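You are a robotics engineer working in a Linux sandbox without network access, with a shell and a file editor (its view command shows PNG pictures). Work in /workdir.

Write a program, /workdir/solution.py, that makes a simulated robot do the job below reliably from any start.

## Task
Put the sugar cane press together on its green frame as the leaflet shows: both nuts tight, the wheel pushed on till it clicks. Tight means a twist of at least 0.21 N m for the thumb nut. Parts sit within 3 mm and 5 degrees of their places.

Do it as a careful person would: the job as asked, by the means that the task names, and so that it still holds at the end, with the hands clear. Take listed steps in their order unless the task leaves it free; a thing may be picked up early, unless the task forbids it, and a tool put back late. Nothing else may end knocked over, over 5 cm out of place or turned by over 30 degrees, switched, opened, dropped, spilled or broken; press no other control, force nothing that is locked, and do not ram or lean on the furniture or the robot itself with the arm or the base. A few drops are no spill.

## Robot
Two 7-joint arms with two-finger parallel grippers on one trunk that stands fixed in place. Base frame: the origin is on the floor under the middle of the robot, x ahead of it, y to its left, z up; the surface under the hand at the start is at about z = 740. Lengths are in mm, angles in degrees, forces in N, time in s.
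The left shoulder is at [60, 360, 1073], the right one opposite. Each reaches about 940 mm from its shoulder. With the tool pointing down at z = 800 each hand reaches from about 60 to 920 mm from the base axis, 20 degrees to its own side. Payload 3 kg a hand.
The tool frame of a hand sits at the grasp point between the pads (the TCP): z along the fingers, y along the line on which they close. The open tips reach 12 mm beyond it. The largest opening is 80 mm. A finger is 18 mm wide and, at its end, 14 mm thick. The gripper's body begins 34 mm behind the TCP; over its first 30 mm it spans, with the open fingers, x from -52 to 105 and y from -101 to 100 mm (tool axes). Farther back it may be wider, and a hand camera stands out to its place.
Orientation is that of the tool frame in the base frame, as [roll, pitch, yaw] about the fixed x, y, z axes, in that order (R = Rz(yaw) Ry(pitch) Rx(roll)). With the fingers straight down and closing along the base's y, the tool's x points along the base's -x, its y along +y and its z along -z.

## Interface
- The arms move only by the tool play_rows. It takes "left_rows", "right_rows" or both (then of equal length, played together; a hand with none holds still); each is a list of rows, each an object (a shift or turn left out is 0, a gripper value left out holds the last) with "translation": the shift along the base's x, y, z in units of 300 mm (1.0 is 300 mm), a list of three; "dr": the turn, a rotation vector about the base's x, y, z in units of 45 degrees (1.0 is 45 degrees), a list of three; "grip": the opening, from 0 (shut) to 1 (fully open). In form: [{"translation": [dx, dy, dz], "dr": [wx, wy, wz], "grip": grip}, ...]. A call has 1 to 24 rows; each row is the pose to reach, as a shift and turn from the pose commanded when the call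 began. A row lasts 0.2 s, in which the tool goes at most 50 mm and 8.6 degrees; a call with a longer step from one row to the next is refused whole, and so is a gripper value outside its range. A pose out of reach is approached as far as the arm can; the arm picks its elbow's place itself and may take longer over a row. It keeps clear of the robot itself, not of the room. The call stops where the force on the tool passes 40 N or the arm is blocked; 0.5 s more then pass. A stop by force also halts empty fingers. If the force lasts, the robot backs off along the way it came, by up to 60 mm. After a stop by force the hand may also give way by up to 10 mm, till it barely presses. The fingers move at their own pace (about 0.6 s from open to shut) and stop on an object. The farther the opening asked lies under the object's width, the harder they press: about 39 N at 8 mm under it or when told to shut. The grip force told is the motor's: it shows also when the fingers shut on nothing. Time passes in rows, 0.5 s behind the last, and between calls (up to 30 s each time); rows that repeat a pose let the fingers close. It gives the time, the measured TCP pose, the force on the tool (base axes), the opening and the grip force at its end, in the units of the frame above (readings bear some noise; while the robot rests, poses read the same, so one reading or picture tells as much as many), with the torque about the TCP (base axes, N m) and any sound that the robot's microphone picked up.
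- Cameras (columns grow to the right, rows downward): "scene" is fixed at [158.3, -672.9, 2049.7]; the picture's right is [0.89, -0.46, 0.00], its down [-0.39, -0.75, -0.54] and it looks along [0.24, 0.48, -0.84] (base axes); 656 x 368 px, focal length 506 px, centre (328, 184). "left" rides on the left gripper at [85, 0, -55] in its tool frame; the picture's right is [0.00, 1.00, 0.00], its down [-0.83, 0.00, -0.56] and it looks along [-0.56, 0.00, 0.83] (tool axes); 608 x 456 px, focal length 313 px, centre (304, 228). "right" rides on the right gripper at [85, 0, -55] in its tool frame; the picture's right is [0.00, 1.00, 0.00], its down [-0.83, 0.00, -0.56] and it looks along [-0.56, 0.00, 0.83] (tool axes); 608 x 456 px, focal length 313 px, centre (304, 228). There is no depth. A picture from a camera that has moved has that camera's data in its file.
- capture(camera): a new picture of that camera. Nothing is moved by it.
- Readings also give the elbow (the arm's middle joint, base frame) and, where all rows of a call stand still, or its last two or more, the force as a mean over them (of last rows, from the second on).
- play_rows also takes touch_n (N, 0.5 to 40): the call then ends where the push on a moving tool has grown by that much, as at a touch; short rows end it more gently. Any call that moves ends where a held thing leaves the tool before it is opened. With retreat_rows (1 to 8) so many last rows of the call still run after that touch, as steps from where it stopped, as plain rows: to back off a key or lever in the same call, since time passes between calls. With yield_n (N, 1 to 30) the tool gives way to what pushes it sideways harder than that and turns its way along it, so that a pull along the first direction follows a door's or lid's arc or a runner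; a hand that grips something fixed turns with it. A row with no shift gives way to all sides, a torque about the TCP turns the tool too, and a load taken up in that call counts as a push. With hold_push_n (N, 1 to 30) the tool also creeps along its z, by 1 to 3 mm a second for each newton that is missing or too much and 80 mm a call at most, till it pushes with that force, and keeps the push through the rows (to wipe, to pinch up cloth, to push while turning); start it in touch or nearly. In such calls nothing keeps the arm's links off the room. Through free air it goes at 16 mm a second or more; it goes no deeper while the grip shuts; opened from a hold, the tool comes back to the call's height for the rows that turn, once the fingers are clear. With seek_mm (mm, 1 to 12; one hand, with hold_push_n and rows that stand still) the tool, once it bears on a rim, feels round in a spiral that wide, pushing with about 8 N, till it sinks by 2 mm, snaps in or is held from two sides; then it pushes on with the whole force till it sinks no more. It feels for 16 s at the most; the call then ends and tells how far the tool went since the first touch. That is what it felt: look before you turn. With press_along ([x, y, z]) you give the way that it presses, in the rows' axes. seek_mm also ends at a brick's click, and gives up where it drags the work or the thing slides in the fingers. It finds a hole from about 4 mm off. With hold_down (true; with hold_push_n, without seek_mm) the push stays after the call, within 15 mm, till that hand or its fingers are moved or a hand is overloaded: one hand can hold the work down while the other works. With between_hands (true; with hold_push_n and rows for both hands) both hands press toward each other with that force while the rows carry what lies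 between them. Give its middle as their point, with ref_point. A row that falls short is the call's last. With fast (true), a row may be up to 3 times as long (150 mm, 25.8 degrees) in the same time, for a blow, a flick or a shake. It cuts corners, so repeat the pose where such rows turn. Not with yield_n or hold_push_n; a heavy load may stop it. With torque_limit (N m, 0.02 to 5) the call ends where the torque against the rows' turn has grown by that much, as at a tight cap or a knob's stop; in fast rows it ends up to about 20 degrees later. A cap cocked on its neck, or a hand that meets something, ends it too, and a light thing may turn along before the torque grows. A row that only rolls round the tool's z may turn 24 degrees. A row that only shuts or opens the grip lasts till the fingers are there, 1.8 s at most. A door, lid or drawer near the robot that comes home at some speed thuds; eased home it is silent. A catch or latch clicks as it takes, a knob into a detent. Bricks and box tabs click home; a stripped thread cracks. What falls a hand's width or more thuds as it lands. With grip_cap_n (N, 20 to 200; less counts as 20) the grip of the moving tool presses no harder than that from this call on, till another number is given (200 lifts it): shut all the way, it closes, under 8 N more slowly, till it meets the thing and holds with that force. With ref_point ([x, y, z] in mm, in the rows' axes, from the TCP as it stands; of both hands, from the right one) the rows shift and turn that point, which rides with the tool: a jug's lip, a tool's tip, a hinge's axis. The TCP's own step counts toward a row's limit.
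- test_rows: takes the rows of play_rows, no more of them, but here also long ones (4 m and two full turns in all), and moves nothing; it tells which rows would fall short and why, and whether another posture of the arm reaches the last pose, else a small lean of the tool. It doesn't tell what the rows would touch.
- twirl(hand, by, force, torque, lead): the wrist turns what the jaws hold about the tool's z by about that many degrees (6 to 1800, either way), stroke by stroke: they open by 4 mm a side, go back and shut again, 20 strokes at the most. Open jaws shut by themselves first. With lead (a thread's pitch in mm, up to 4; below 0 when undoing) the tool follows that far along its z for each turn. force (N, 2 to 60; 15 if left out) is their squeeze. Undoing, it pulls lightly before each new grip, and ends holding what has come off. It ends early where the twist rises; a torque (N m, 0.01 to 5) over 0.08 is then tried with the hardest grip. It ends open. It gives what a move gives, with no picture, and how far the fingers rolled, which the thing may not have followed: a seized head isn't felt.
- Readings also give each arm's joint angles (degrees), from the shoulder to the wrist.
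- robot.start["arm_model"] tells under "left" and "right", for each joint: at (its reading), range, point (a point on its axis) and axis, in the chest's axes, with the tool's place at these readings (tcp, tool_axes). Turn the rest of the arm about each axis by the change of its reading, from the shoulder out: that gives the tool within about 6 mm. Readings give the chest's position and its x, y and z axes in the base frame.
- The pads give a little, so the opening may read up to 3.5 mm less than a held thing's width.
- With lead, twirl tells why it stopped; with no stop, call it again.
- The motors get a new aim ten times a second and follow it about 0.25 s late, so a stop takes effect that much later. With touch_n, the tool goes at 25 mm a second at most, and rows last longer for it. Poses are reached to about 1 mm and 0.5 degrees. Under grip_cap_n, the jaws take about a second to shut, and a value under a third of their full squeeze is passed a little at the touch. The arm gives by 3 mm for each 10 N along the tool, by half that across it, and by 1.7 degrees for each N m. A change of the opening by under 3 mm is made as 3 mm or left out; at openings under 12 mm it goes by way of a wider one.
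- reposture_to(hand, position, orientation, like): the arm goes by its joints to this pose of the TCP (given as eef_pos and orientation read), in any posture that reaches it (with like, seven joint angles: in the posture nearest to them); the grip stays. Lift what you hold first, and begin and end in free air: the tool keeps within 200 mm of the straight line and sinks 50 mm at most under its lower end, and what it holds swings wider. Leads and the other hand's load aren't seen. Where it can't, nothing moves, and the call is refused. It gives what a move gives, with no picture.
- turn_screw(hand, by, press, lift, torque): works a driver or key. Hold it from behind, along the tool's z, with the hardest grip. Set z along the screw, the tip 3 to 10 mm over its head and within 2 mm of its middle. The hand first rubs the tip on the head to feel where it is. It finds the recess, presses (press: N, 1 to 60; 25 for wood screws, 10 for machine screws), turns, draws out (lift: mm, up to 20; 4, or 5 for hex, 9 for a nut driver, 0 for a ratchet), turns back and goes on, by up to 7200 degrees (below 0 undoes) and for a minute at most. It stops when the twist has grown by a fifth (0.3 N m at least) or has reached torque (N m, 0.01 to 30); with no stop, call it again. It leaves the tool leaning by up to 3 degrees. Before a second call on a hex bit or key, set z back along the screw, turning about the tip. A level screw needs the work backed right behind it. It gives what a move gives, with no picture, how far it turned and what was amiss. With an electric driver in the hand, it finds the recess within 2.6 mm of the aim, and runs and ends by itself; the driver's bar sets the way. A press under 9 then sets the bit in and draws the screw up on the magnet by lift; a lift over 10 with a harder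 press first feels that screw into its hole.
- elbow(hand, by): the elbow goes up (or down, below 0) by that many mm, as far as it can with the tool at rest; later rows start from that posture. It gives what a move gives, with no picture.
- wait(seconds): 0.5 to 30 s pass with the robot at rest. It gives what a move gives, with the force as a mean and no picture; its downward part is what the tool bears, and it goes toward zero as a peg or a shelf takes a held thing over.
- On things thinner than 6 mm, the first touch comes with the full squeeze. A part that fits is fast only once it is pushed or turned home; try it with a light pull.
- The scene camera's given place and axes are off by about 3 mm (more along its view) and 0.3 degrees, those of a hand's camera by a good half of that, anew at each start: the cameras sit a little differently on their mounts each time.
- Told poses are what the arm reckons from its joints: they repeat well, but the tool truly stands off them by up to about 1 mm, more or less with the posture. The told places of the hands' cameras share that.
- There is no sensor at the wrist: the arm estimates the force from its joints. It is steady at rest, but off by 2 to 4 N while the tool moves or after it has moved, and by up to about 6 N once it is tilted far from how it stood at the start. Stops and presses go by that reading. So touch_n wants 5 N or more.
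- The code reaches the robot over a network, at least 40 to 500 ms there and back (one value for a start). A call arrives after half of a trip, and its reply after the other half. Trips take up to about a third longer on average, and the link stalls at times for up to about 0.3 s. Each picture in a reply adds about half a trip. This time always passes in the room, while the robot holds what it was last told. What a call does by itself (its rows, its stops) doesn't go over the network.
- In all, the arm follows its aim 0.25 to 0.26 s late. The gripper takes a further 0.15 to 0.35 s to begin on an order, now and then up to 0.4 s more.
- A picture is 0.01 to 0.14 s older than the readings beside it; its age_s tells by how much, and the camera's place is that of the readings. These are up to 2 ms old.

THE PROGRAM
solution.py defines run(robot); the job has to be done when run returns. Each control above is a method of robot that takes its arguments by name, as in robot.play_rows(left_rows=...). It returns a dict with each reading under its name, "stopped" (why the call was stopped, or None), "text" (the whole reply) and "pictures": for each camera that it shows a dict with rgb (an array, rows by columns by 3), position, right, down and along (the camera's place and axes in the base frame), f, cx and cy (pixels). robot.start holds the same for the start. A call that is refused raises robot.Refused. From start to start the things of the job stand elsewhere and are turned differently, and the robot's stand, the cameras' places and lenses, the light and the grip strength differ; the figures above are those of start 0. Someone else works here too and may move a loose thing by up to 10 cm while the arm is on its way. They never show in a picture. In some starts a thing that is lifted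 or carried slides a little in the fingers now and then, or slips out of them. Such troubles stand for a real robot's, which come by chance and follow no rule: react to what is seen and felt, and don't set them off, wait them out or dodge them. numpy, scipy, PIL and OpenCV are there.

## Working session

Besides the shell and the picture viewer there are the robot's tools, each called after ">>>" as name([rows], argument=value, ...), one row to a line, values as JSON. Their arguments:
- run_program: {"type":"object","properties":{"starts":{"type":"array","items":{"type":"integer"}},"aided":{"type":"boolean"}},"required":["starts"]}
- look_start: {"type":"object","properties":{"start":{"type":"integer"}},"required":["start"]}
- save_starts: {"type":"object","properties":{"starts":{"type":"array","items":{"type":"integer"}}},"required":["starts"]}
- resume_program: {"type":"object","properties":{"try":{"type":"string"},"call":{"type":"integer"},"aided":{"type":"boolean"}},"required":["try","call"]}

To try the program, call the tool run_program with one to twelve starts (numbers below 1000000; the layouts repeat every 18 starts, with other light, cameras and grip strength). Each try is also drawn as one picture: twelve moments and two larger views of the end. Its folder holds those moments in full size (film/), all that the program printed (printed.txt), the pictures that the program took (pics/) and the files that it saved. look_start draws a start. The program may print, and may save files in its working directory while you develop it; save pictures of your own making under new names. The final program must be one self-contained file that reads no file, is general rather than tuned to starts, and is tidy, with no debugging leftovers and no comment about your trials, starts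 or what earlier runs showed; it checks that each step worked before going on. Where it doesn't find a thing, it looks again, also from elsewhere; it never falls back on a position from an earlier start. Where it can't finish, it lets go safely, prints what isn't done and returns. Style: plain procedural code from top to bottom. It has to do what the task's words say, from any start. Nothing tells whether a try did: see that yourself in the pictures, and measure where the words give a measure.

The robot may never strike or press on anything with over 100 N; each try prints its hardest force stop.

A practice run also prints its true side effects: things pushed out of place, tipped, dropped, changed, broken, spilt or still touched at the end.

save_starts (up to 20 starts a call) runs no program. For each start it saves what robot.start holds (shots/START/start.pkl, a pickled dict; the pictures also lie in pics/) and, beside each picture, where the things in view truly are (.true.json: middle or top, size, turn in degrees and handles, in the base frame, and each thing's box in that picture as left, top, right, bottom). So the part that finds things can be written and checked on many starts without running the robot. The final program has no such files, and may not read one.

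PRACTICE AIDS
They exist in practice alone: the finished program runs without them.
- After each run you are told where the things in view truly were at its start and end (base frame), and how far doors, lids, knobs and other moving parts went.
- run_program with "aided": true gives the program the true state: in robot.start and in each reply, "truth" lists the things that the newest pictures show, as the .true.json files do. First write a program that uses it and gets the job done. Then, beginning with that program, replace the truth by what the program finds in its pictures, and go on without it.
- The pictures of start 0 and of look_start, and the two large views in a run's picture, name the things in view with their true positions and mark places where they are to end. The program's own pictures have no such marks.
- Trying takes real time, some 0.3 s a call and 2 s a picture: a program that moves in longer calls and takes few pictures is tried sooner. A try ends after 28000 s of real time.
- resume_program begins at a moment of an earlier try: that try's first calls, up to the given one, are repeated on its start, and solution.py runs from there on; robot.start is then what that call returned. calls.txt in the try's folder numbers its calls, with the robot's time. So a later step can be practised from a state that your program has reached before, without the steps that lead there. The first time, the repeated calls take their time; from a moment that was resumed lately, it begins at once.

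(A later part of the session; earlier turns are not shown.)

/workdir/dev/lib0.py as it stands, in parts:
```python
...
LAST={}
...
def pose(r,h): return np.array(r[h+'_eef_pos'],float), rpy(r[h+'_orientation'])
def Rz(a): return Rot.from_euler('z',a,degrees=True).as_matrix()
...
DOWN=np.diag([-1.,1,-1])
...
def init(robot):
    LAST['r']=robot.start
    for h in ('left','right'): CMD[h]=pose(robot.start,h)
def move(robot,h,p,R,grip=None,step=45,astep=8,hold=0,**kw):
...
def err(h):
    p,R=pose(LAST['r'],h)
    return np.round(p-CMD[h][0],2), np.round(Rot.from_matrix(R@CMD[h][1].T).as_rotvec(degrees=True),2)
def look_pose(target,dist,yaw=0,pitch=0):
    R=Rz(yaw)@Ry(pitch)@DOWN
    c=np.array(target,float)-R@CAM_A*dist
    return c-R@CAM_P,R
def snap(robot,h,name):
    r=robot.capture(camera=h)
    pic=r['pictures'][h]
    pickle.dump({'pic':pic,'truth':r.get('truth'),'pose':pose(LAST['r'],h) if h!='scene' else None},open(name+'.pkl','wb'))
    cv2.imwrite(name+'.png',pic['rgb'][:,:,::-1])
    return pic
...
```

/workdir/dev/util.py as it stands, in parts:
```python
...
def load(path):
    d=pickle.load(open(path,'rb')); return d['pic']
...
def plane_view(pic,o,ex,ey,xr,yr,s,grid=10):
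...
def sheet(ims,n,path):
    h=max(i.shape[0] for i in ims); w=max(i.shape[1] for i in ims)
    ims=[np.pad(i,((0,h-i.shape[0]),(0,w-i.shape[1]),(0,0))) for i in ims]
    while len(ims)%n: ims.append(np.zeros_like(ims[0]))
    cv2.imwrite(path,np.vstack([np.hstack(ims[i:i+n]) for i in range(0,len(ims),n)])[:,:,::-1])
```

View /workdir/pics/a.png

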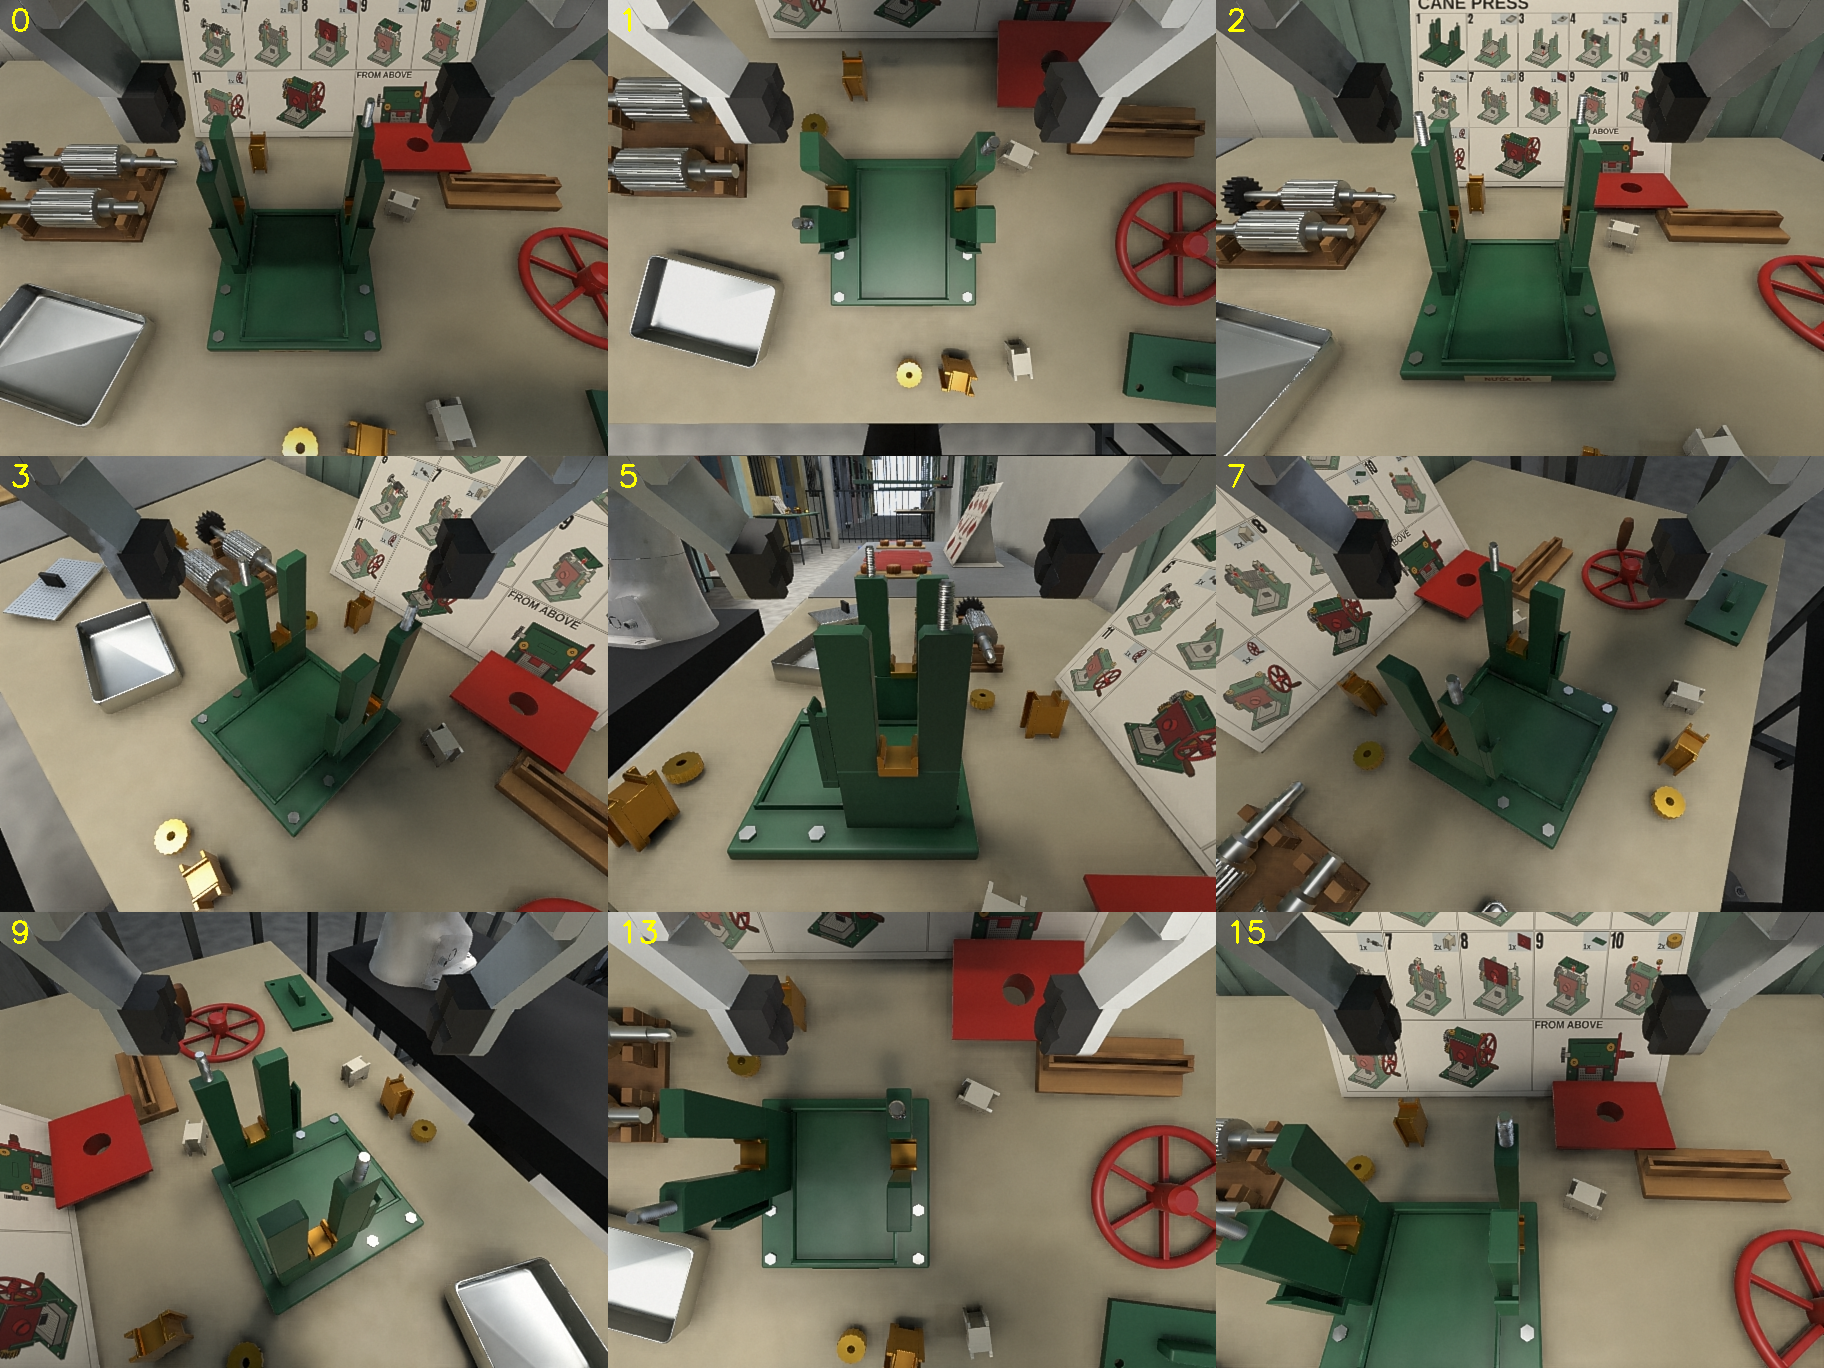

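```bash
cd /workdir && python3 - <<'E'
import sys; sys.path.insert(0,'/workdir/dev')
from util import *
D='runs/004_start1/'
def g(n,z=1):
    im=cv2.rotate(load(D+n+'.pkl')['rgb'],cv2.ROTATE_180)
    if z!=1:
        h,w=int(456/z),int(608/z); im=cv2.resize(im[228-h//2:228+h//2,304-w//2:304+w//2],(608,456),interpolation=cv2.INTER_CUBIC)
    cv2.putText(im,n,(10,30),0,1,(255,255,0),2); return im
sheet([g('bronze0',2.5),g('bronze2',2.5),g('nylon2',2.5),g('plate1',1.5),g('wheel0',1.5),g('stand2',1.4),g('pan1',1.5),g('strainer0',1.5),g('rollers1',1.4),g('gear0'),g('tip0'),g('nut0',3)],3,'pics/a.png')
E
```

```text
(no output)
```

View /workdir/pics/a.png

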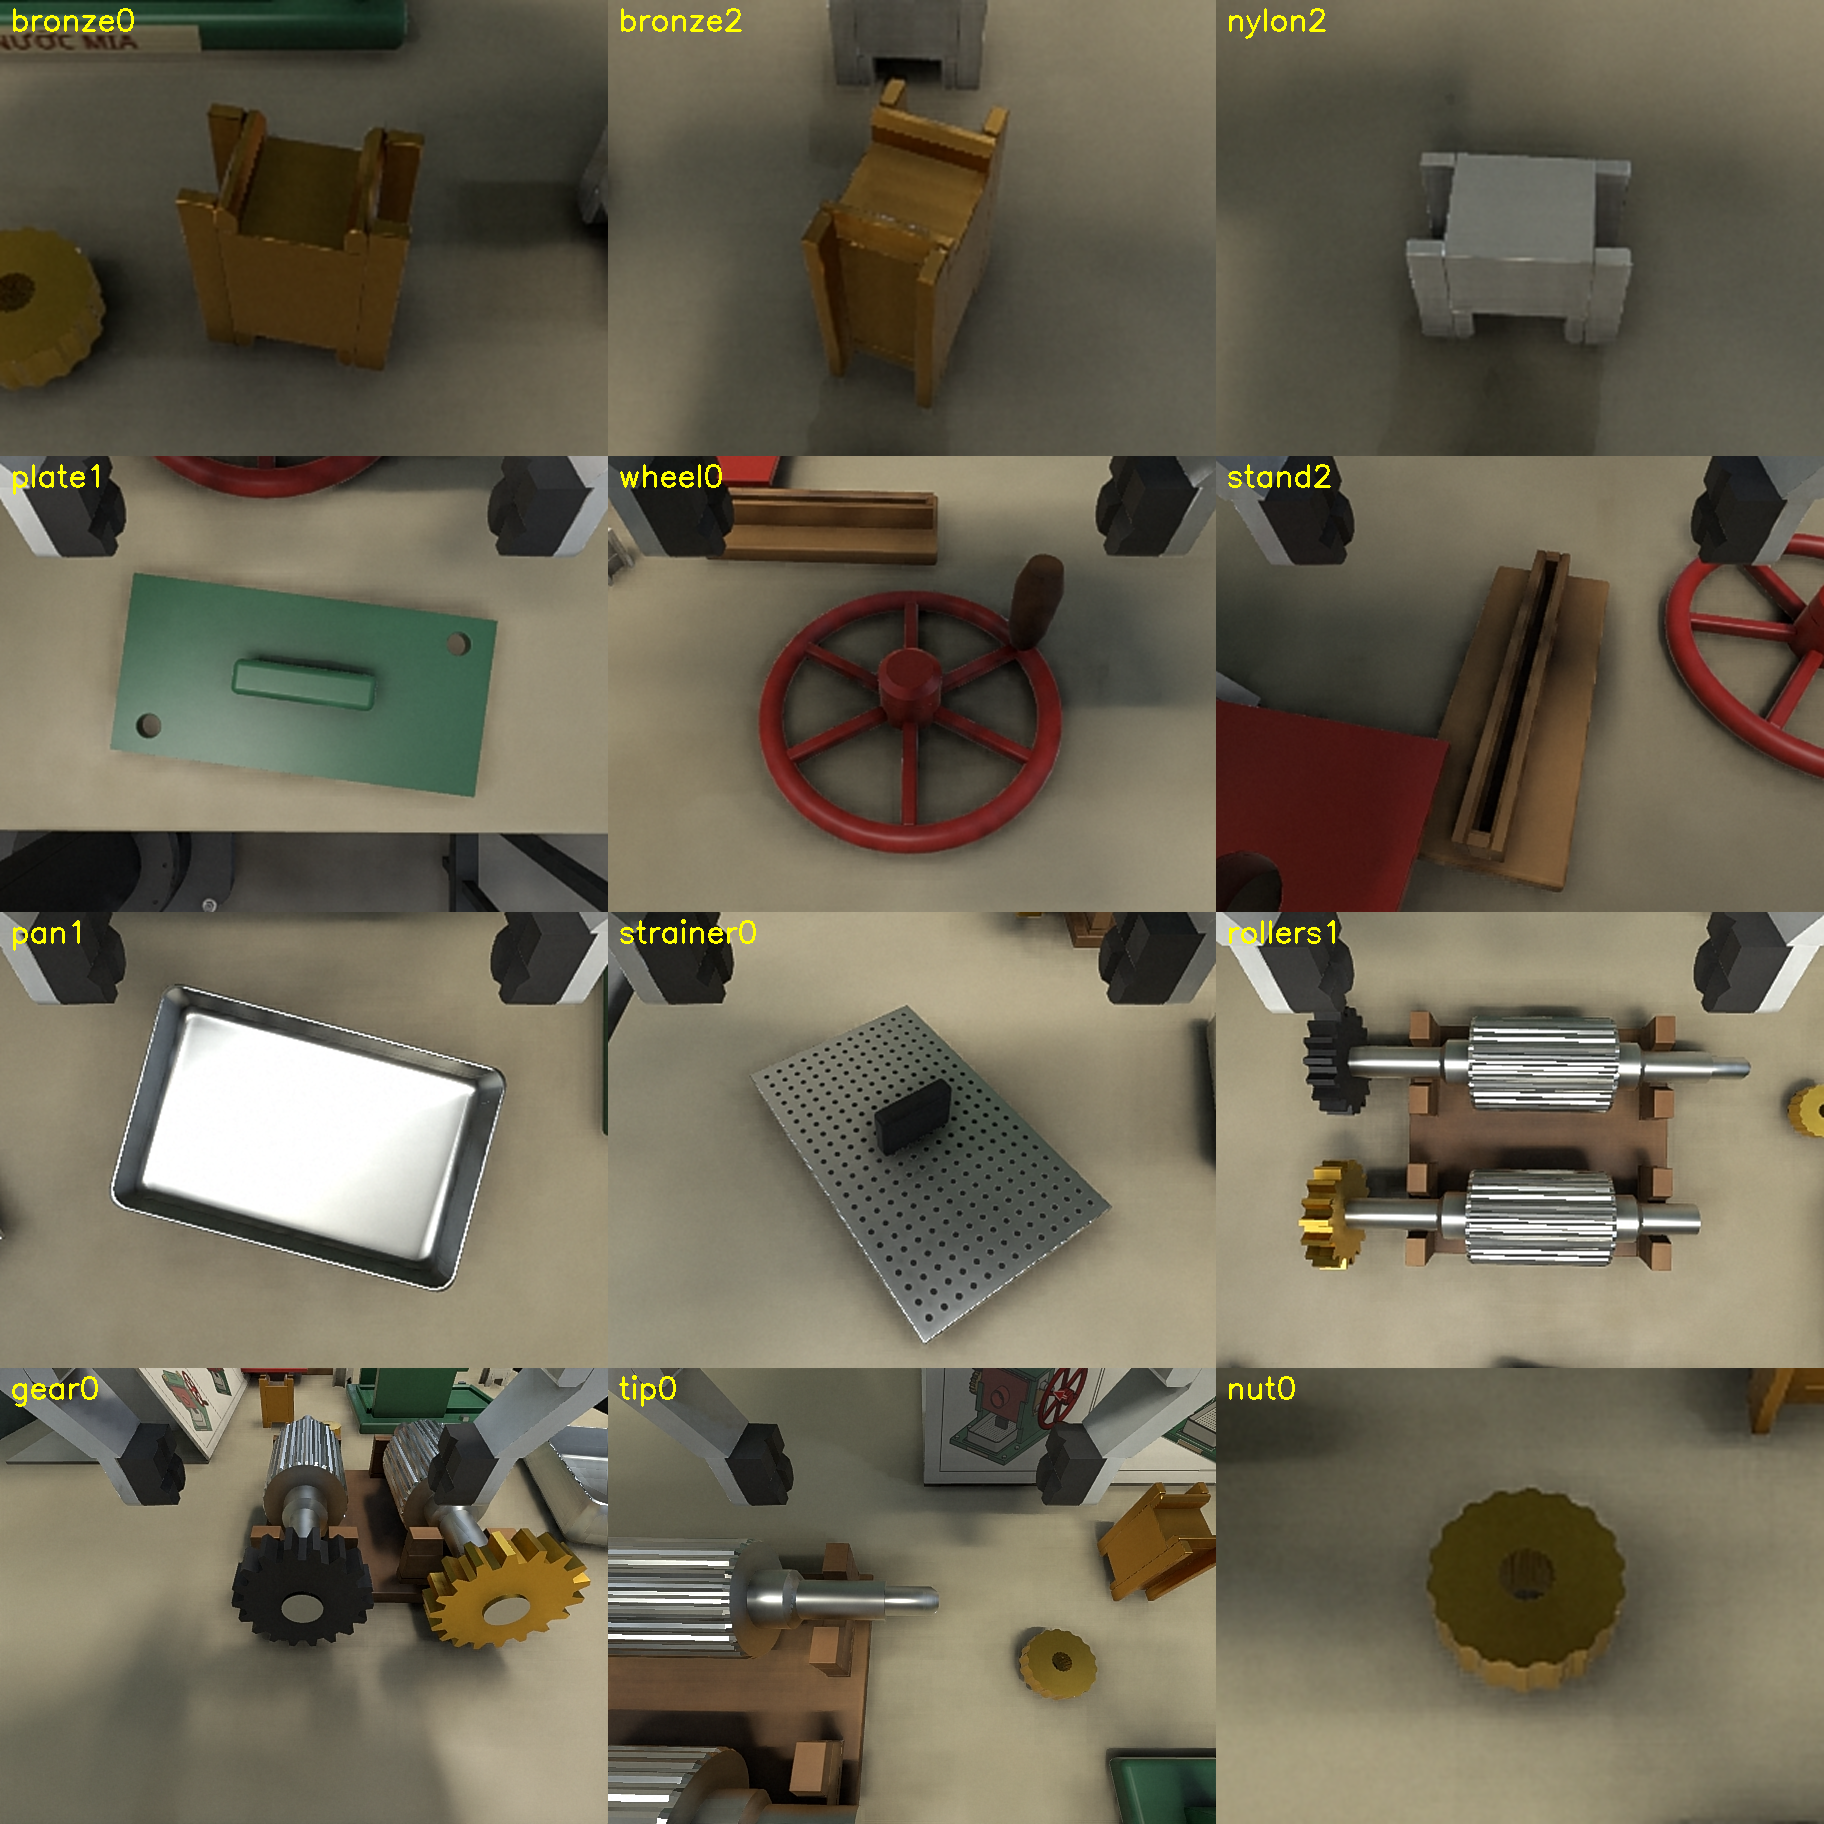

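```bash
cd /workdir && python3 - <<'E'
import sys; sys.path.insert(0,'/workdir/dev')
from util import *
D='runs/004_start1/'
def br(im): return (255*(im/255.)**0.65).astype(np.uint8)
L=lambda n: load(D+n+'.pkl')
O=np.array([485,-21,0.])
a=plane_view(L('fr13'),O+[0,0,752],[0,-1,0],[1,0,0],(-100,100),(-110,100),4.5)
b=plane_view(L('fr5'),O+[0,-75,740],[1,0,0],[0,0,1],(-100,100),(0,210),4.5)
sheet([br(a),br(b)],2,'pics/a.png')
E
```

```text
(no output)
```

View /workdir/pics/a.png

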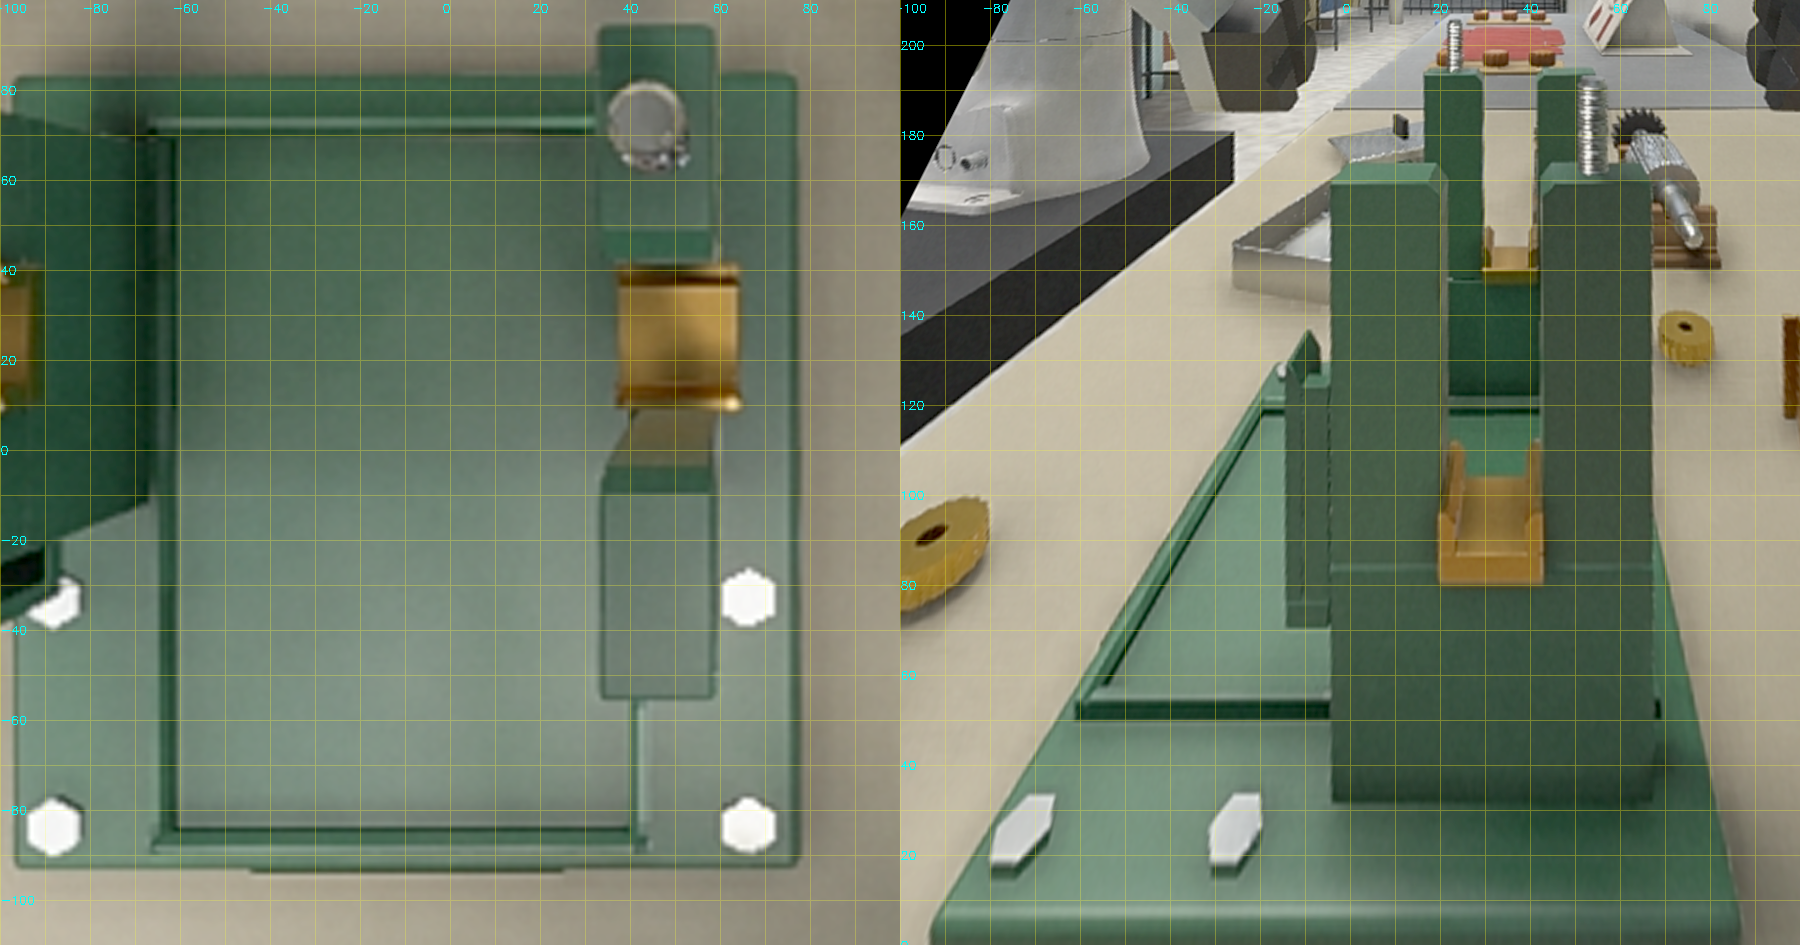

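```bash
cd /workdir && cat > dev/e3.py <<'E'
def run(robot):
    init(robot)
    def shot(h,name,t,d,yaw,pitch):
        p,R=look_pose(t,d,yaw,pitch)
        r=move(robot,h,p,R,hold=1); print(name,np.round(p),r[h+'_joint angles'],err(h))
        snap(robot,h,name)
    H=np.array([480.,200,1080])
    move(robot,'left',H,DOWN)
    for i,(yaw,g) in enumerate([(0,80),(-90,80),(-90,0),(-180,30)]):
        move(robot,'left',H,Rz(yaw)@DOWN,grip=g,hold=4)
        shot('right',f'hand{i}',H+[0,0,70],330,90,-56)
        pickle.dump(pose(LAST['r'],'left'),open(f'hand{i}_pose.pkl','wb'))
        print(LAST['r']['left_joint angles'])
    move(robot,'left',H,Rz(-90)@DOWN,grip=30)
    shot('right',f'hand4',H+[0,0,10],200,90,-56)
    pickle.dump(pose(LAST['r'],'left'),open(f'hand4_pose.pkl','wb'))
    move(robot,'left',H,DOWN,grip=30)
    shot('right',f'hand5',H+[0,0,10],260,90,-56)
    pickle.dump(pose(LAST['r'],'left'),open(f'hand5_pose.pkl','wb'))
    move(robot,'right',[450,-400,1050],Rz(45)@DOWN)
    move(robot,'left',[380,430,1000],DOWN,grip=80)
    shot('left','strainer3',[379,431,755],190,-56,34)
    shot('left','strainer4',[379,431,755],230,-146,-28)
    shot('left','strainer5',[379,431,755],230,-56,-28)
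    move(robot,'left',[380,300,1000],DOWN,grip=80)
    shot('left','pan3',[392,219,755],230,-105,-28)
    move(robot,'left',[380,400,1050],DOWN,grip=80)
    shot('right','wheel3',[468,-347,765],260,90,-30)
    shot('right','guard3',[677,-186,755],210,90,-30)
    shot('right','guard4',[677,-186,765],170,90,25)
    move(robot,'right',[450,-400,1050],Rz(45)@DOWN)
    shot('right','plate3',[311,-362,750],230,83,-28)
    move(robot,'right',[331,-300,900],Rz(83)@DOWN)
    shot('right','nylon3',[331,-146,755],150,97,-25)
    move(robot,'right',[331,-200,900],Rz(83)@DOWN)
    shot('right','nylon4',[331,-146,769],120,97,34)
    shot('right','bronze4',[317,-72,788],120,79,34)
    shot('right','nut1',[313,-17,756],120,79,34)
    move(robot,'right',[450,-200,1050],Rz(90)@DOWN)
    shot('right','fr17',[517,-75,900],130,90,-30)
    move(robot,'right',[450,-200,1050],Rz(90)@DOWN)
    shot('right','fr18',[480,-75,860],150,90,20)
    shot('right','fr19',[480,-40,860],170,90,34)
    shot('right','fr20',[480,53,860],170,90,34)
    shot('right','fr21',[480,53,860],170,90,0)
E
cat dev/lib0.py dev/e3.py > solution.py
```

```text
(no output)
```

>>> run_program(starts=[1], aided=true)

```text
start 1: the program ran to its end; ended at 92 s after 62 calls; force stops 0; side effects: none; picture: runs/005_start1/film.png
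truly, at the start (base frame, mm): juice pan middle [392.0, 219.0, 755.0], turned -15.0 degrees; strainer middle [379.0, 431.0, 758.0], turned 124.0 degrees; plain roller middle [553.0, 274.0, 776.0], turned -91.0 degrees; drive roller middle [631.0, 260.0, 776.0], turned -91.0 degrees; bronze bearing middle [662.0, 45.0, 764.0], turned 91.0 degrees; nylon bearing middle [571.0, -146.0, 755.0], turned 155.0 degrees; bronze bearing middle [317.0, -72.0, 764.0], turned -11.0 degrees; nylon bearing middle [331.0, -146.0, 755.0], turned 97.0 degrees; finger guard middle [677.0, -186.0, 753.0], turned 89.0 degrees; top plate middle [311.0, -362.0, 754.0], turned -97.0 degrees; thumb nut middle [609.0, 96.0, 748.0], turned 175.0 degrees; thumb nut middle [313.0, -17.0, 748.0], turned 77.0 degrees; hand wheel middle [468.0, -347.0, 772.0], turned -60.0 degrees; leaflet middle [817.0, -56.0, 873.0], turned -90.0 degrees; roller rest middle [592.0, 257.0, 759.0], turned -91.0 degrees; guard stand middle [605.0, -287.0, 754.0], turned -92.0 degrees
truly, at the end (base frame, mm): juice pan middle [392.0, 219.0, 755.0], turned -15.0 degrees; strainer middle [379.0, 431.0, 758.0], turned 124.0 degrees; plain roller middle [553.0, 274.0, 776.0], turned -91.0 degrees; drive roller middle [631.0, 260.0, 776.0], turned -91.0 degrees; bronze bearing middle [662.0, 45.0, 764.0], turned 91.0 degrees; nylon bearing middle [571.0, -146.0, 755.0], turned 155.0 degrees; bronze bearing middle [317.0, -72.0, 764.0], turned -11.0 degrees; nylon bearing middle [331.0, -146.0, 755.0], turned 97.0 degrees; finger guard middle [677.0, -186.0, 753.0], turned 89.0 degrees; top plate middle [311.0, -362.0, 754.0], turned -97.0 degrees; thumb nut middle [609.0, 96.0, 748.0], turned 175.0 degrees;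 thumb nut middle [313.0, -17.0, 748.0], turned 77.0 degrees; hand wheel middle [468.0, -347.0, 772.0], turned -60.0 degrees; roller rest middle [592.0, 257.0, 759.0], turned -91.0 degrees; leaflet middle [817.0, -56.0, 873.0], turned -90.0 degrees; guard stand middle [605.0, -287.0, 754.0], turned -92.0 degrees
array([ 0.31, -0.34, -1.27]), array([0.21, 0.04, 0.04]))
strainer4 [464. 488. 853.] [-11.5, 15.6, -8.5, 131.9, 10.2, 60.4, -173.5] (array([-0.36, -0.14, -0.43]), array([-0.15, -0.1 , -0.01]))
strainer5 [322. 516. 853.] [-21.1, -8.8, -17.9, 167.7, 50.1, 33.6, -140.3] (array([-0.26, -0.06, -0.43]), array([ 0.13, -0.02, -0.05]))
pan3 [419. 318. 853.] [-77.9, 3.1, 76.5, 155.9, 40.1, 39.0, -141.2] (array([-0.19, -0.32,  0.07]), array([-0.1 ,  0.03,  0.  ]))
STOP stopped in row 8 (right hand): the arm was blocked; the commanded pose is now the measured one
wheel3 [ 468. -480.  873.] [20.2, 5.8, -41.6, 143.7, 40.2, 50.7, -140.6] (array([0., 0., 0.]), array([0., 0., 0.]))
guard3 [ 677. -274.  841.] [24.6, 35.8, -25.0, 107.8, 58.5, 54.8, -128.2] (array([-0.8 ,  0.58, -0.01]), array([0. , 0. , 0.1]))
guard4 [ 677. -160.  847.] [62.2, 51.8, -47.1, 95.2, 14.9, 56.8, -74.7] (array([-0.1 , -0.18,  0.5 ]), array([-0.1, -0. ,  0. ]))
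plate3 [ 298. -464.  848.] [105.5, 14.3, -135.8, 169.4, 51.3, 47.5, -159.6] (array([-0.88,  0.36, -0.13]), array([ 0.08, -0.19, -0.19]))
SHORT [-20.2 -98.8 -31. ] [16.58 -2.01  0.2 ]
SHORT [ -23.09 -222.25   51.39] [-8.220e+00 -1.000e-02 -1.378e+01]
nylon3 [ 334. -174.  818.] [107.5, 55.5, -106.7, 173.7, 78.5, 72.2, -152.5] (array([0., 0., 0.]), array([0., 0., 0.]))
SHORT [ -19.6 -196.8  -30.9] [16.68 -2.02  0.2 ]
SHORT [ -14.83 -289.64   73.23] [ 50.92   0.09 -12.88]
nylon4 [ 326. -107.  796.] [107.5, 55.5, -106.7, 173.7, 78.5, 72.2, -152.5] (array([0., 0., 0.]), array([0., 0., 0.]))
SHORT [ -13.07 -363.21   54.23] [50.2  -7.86  3.92]
bronze4 [324. -34. 815.] [107.5, 55.5, -106.7, 173.7, 78.5, 72.2, -152.5] (array([0., 0., 0.]), array([0., 0., 0.]))
SHORT [  -9.07 -418.21   86.23] [50.2  -7.86  3.92]
nut1 [320.  21. 783.] [107.5, 55.5, -106.7, 173.7, 78.5, 72.2, -152.5] (array([0., 0., 0.]), array([0., 0., 0.]))
fr17 [517. -91. 951.] [106.6, 46.1, -89.6, 132.8, 85.1, 73.4, -118.7] (array([-0.5 ,  0.3 ,  0.01]), array([ 0.2 , -0.17, -0.  ]))
fr18 [480. -51. 925.] [111.9, 48.8, -77.6, 120.6, 34.6, 65.1, -75.2] (array([-0.3 ,  0.53, -0.71]), array([ 0.1, -0. , -0.3]))
fr19 [480.  -1. 937.] [100.8, 43.5, -62.3, 105.3, 12.0, 75.4, -56.9] (array([-0.5 ,  0.81, -0.87]), array([ 0.2 , -0.33,  0.12]))
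fr20 [480.  92. 937.] [87.7, 47.0, -46.6, 84.6, 8.5, 85.2, -48.2] (array([-0.3 , -0.19, -1.07]), array([ 0.2 , -0.25,  0.07]))
fr21 [480.  42. 945.] [89.4, 21.4, -47.7, 118.4, 21.1, 48.8, -60.5] (array([ 0.1 ,  0.54, -0.27]), array([ 0.1,  0.1, -0.1]))
```

```bash
cd /workdir && head -16 runs/005_start1/printed.txt | cut -c1-160; python3 - <<'E'
import sys; sys.path.insert(0,'/workdir/dev')
from util import *
D='runs/005_start1/'
def br(im): return (255*(im/255.)**0.65).astype(np.uint8)
L=lambda n: load(D+n+'.pkl')
ims=[]
for i,ax in [(0,0),(1,1),(5,0),(4,1)]:
    p,R=pickle.load(open(D+f'hand{i}_pose.pkl','rb'))
    if i<4: ims.append(br(plane_view(L(f'hand{i}'),p,R[:,ax],-R[:,2],(-150,150),(-30,250),3)))
    else: ims.append(br(plane_view(L(f'hand{i}'),p,R[:,ax],-R[:,2],(-60,120) if ax==0 else (-90,90),(-20,120),5)))
sheet(ims,2,'pics/a.png')
E
```

```text
hand0 [ 480.  -37. 1188.] [47.2, -18.6, -19.0, 132.5, 58.7, 50.7, -95.9] (array([-0.4 , -0.04,  0.59]), array([ 0.  , -0.17, -0.05]))
[16.3, -17.2, 4.3, 135.9, 1.5, 61.2, 19.7]
hand1 [ 480.  -37. 1188.] [47.2, -18.6, -19.0, 132.5, 58.7, 50.7, -95.8] (array([-0.4 , -0.24,  0.69]), array([ 0.  , -0.11, -0.07]))
[26.9, -17.2, -5.6, 135.9, -1.9, 61.3, -67.4]
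hand2 [ 480.  -37. 1188.] [47.2, -18.6, -19.0, 132.5, 58.7, 50.7, -95.8] (array([-0.4 , -0.24,  0.69]), array([ 0.  , -0.11, -0.07]))
[26.9, -17.2, -5.6, 135.9, -1.9, 61.3, -67.4]
hand3 [ 480.  -37. 1188.] [47.2, -18.6, -19.0, 132.5, 58.7, 50.7, -95.8] (array([-0.4 , -0.24,  0.69]), array([ 0.  , -0.11, -0.07]))
[37.7, -17.9, -15.7, 136.0, -5.7, 61.2, -154.3]
hand4 [ 480.   93. 1129.] [53.8, -1.7, -12.4, 123.7, 73.2, 40.1, -101.2] (array([-0.5 ,  0.67, -0.84]), array([ 0.  , -0.11, -0.07]))
hand5 [ 480.   33. 1128.] [50.5, -8.2, -14.7, 130.3, 70.5, 43.5, -103.4] (array([-0.6 ,  0.26,  0.45]), array([ 0.1 , -0.17, -0.15]))
strainer3 [401. 399. 852.] [10.1, 4.1, -6.1, 151.4, -33.6, 52.2, -24.6] (array([ 0.31, -0.34, -1.27]), array([0.21, 0.04, 0.04]))
strainer4 [464. 488. 853.] [-11.5, 15.6, -8.5, 131.9, 10.2, 60.4, -173.5] (array([-0.36, -0.14, -0.43]), array([-0.15, -0.1 , -0.01]))
strainer5 [322. 516. 853.] [-21.1, -8.8, -17.9, 167.7, 50.1, 33.6, -140.3] (array([-0.26, -0.06, -0.43]), array([ 0.13, -0.02, -0.05]))
pan3 [419. 318. 853.] [-77.9, 3.1, 76.5, 155.9, 40.1, 39.0, -141.2] (array([-0.19, -0.32,  0.07]), array([-0.1 ,  0.03,  0.  ]))
STOP stopped in row 8 (right hand): the arm was blocked; the commanded pose is now the measured one
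wheel3 [ 468. -480.  873.] [20.2, 5.8, -41.6, 143.7, 40.2, 50.7, -140.6] (array([0., 0., 0.]), array([0., 0., 0.]))
```

View /workdir/pics/a.png

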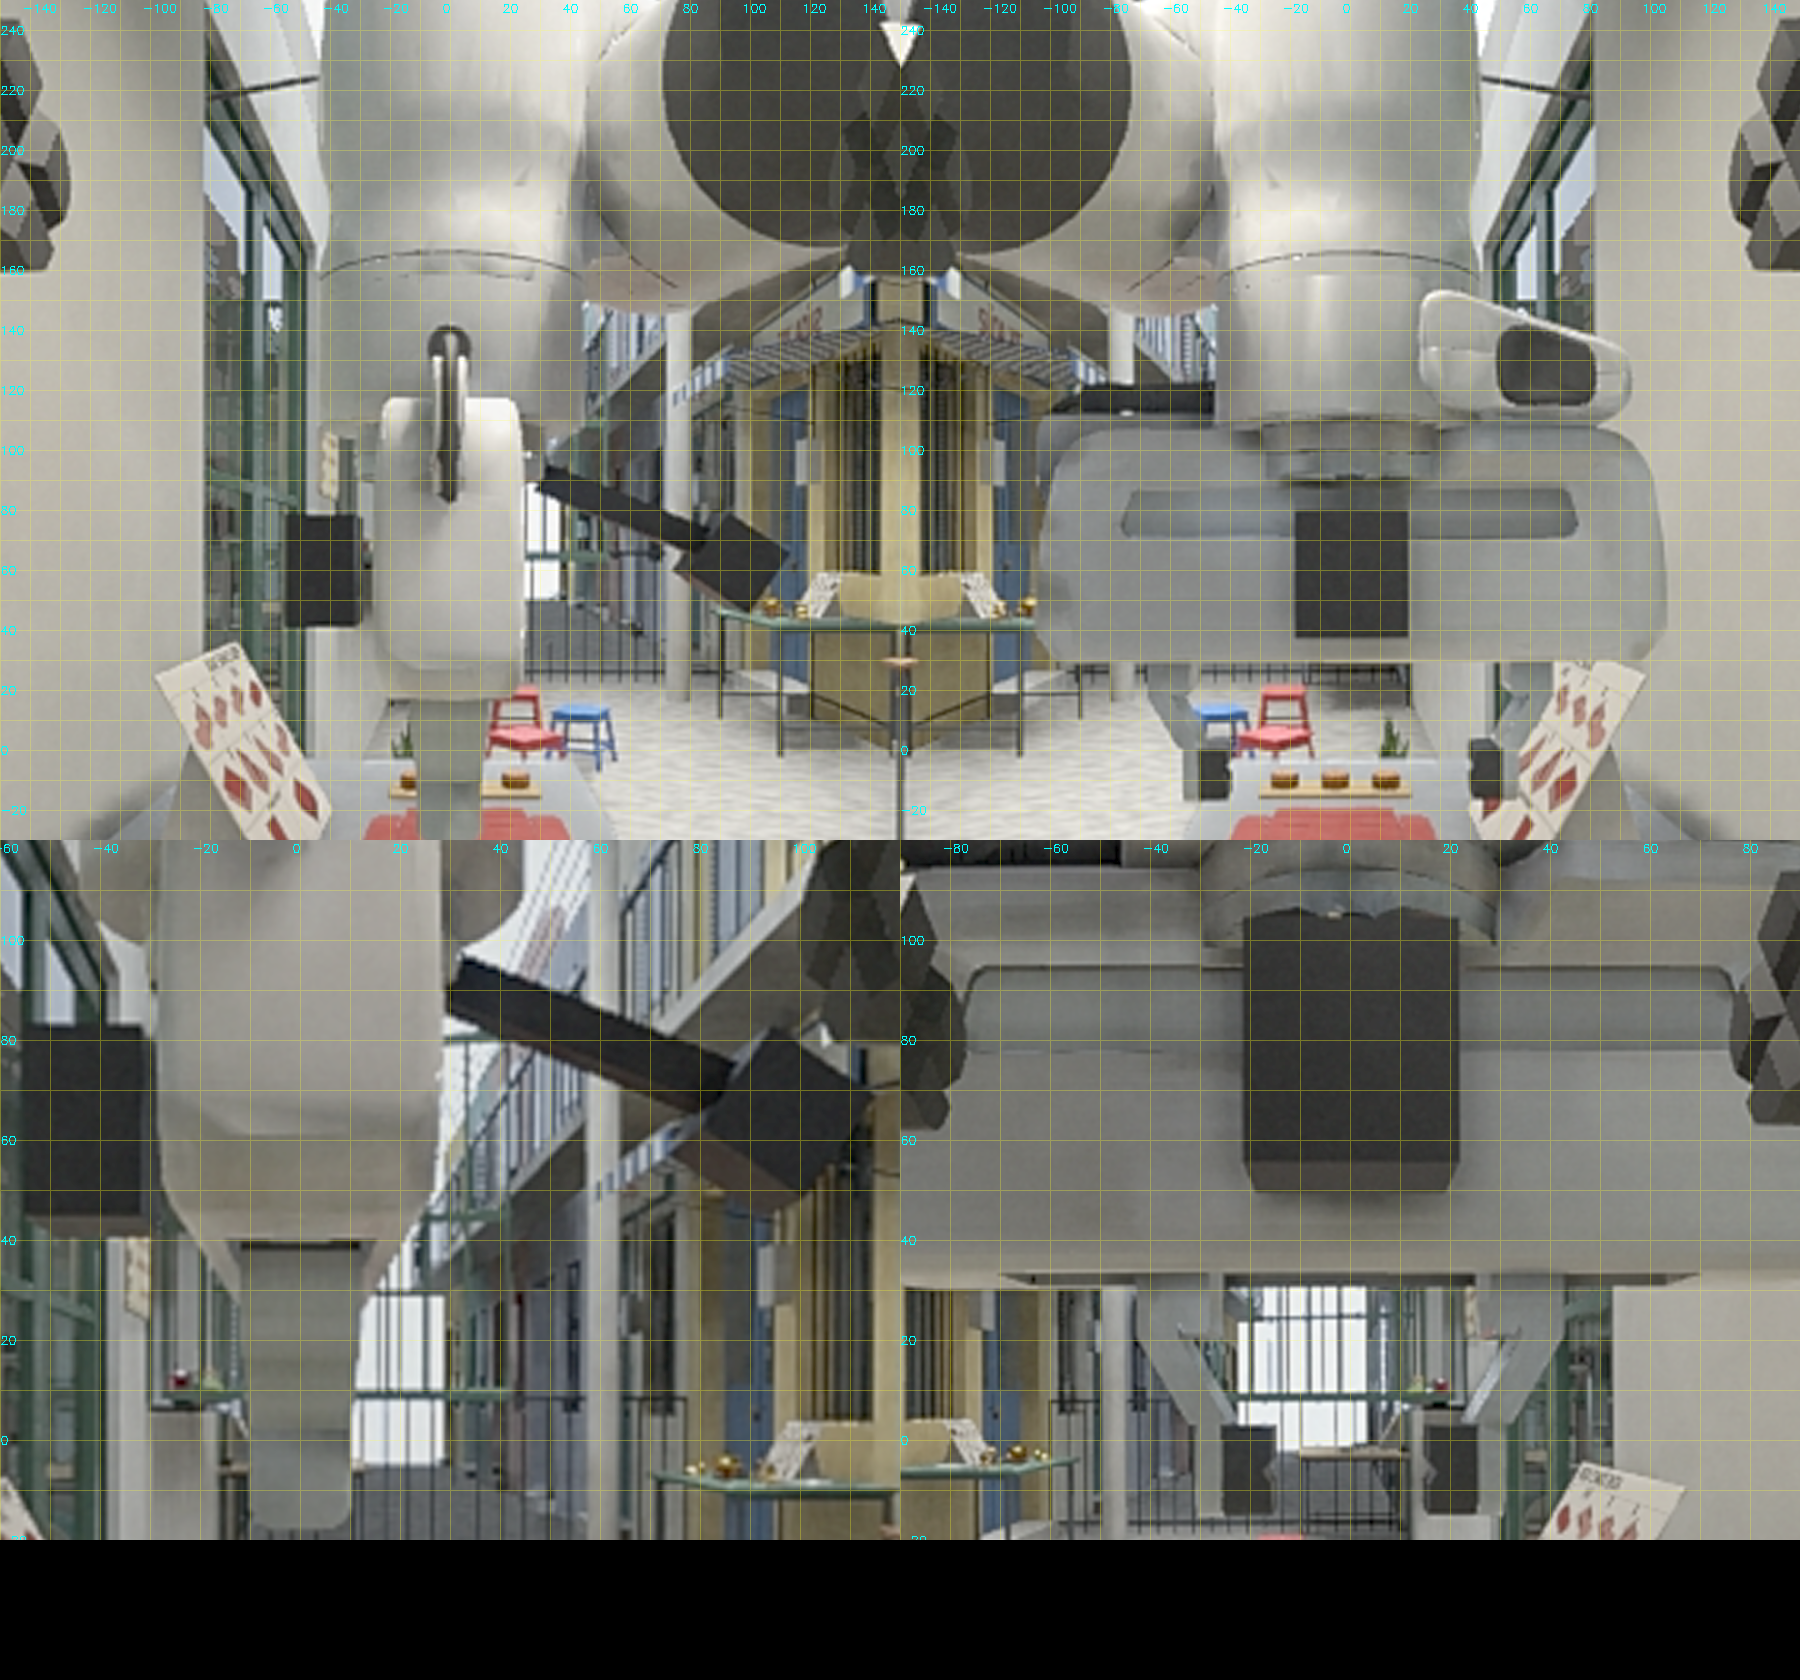

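```bash
cd /workdir
python3 - <<'E'
import sys; sys.path.insert(0,'/workdir/dev')
from util import *
D='runs/005_start1/'
print(pickle.load(open(D+'wheel3.pkl','rb'))['pose'])
def g(n,z=1):
    im=cv2.rotate(load(D+n+'.pkl')['rgb'],cv2.ROTATE_180)
    if z!=1:
        h,w=int(456/z),int(608/z); im=cv2.resize(im[228-h//2:228+h//2,304-w//2:304+w//2],(608,456),interpolation=cv2.INTER_CUBIC)
    im=(255*(im/255.)**0.7).astype(np.uint8)
    cv2.putText(im,n,(10,30),0,1,(255,255,0),2); return im
sheet([g('strainer4',1.7),g('strainer5',1.7),g('pan3',1.5),g('wheel3',1.5),g('guard3',1.5),g('plate3',1.5),g('fr17',1.2),g('fr18',1.3),g('fr21',1.3)],3,'pics/a.png')
E
```

```text
(array([ 469. , -460.6,  884.2]), array([[-0.03540133, -0.99936092,  0.00494978],
       [-0.88141622,  0.03355683,  0.47114688],
       [-0.47101188,  0.01231641, -0.88204088]]))
```

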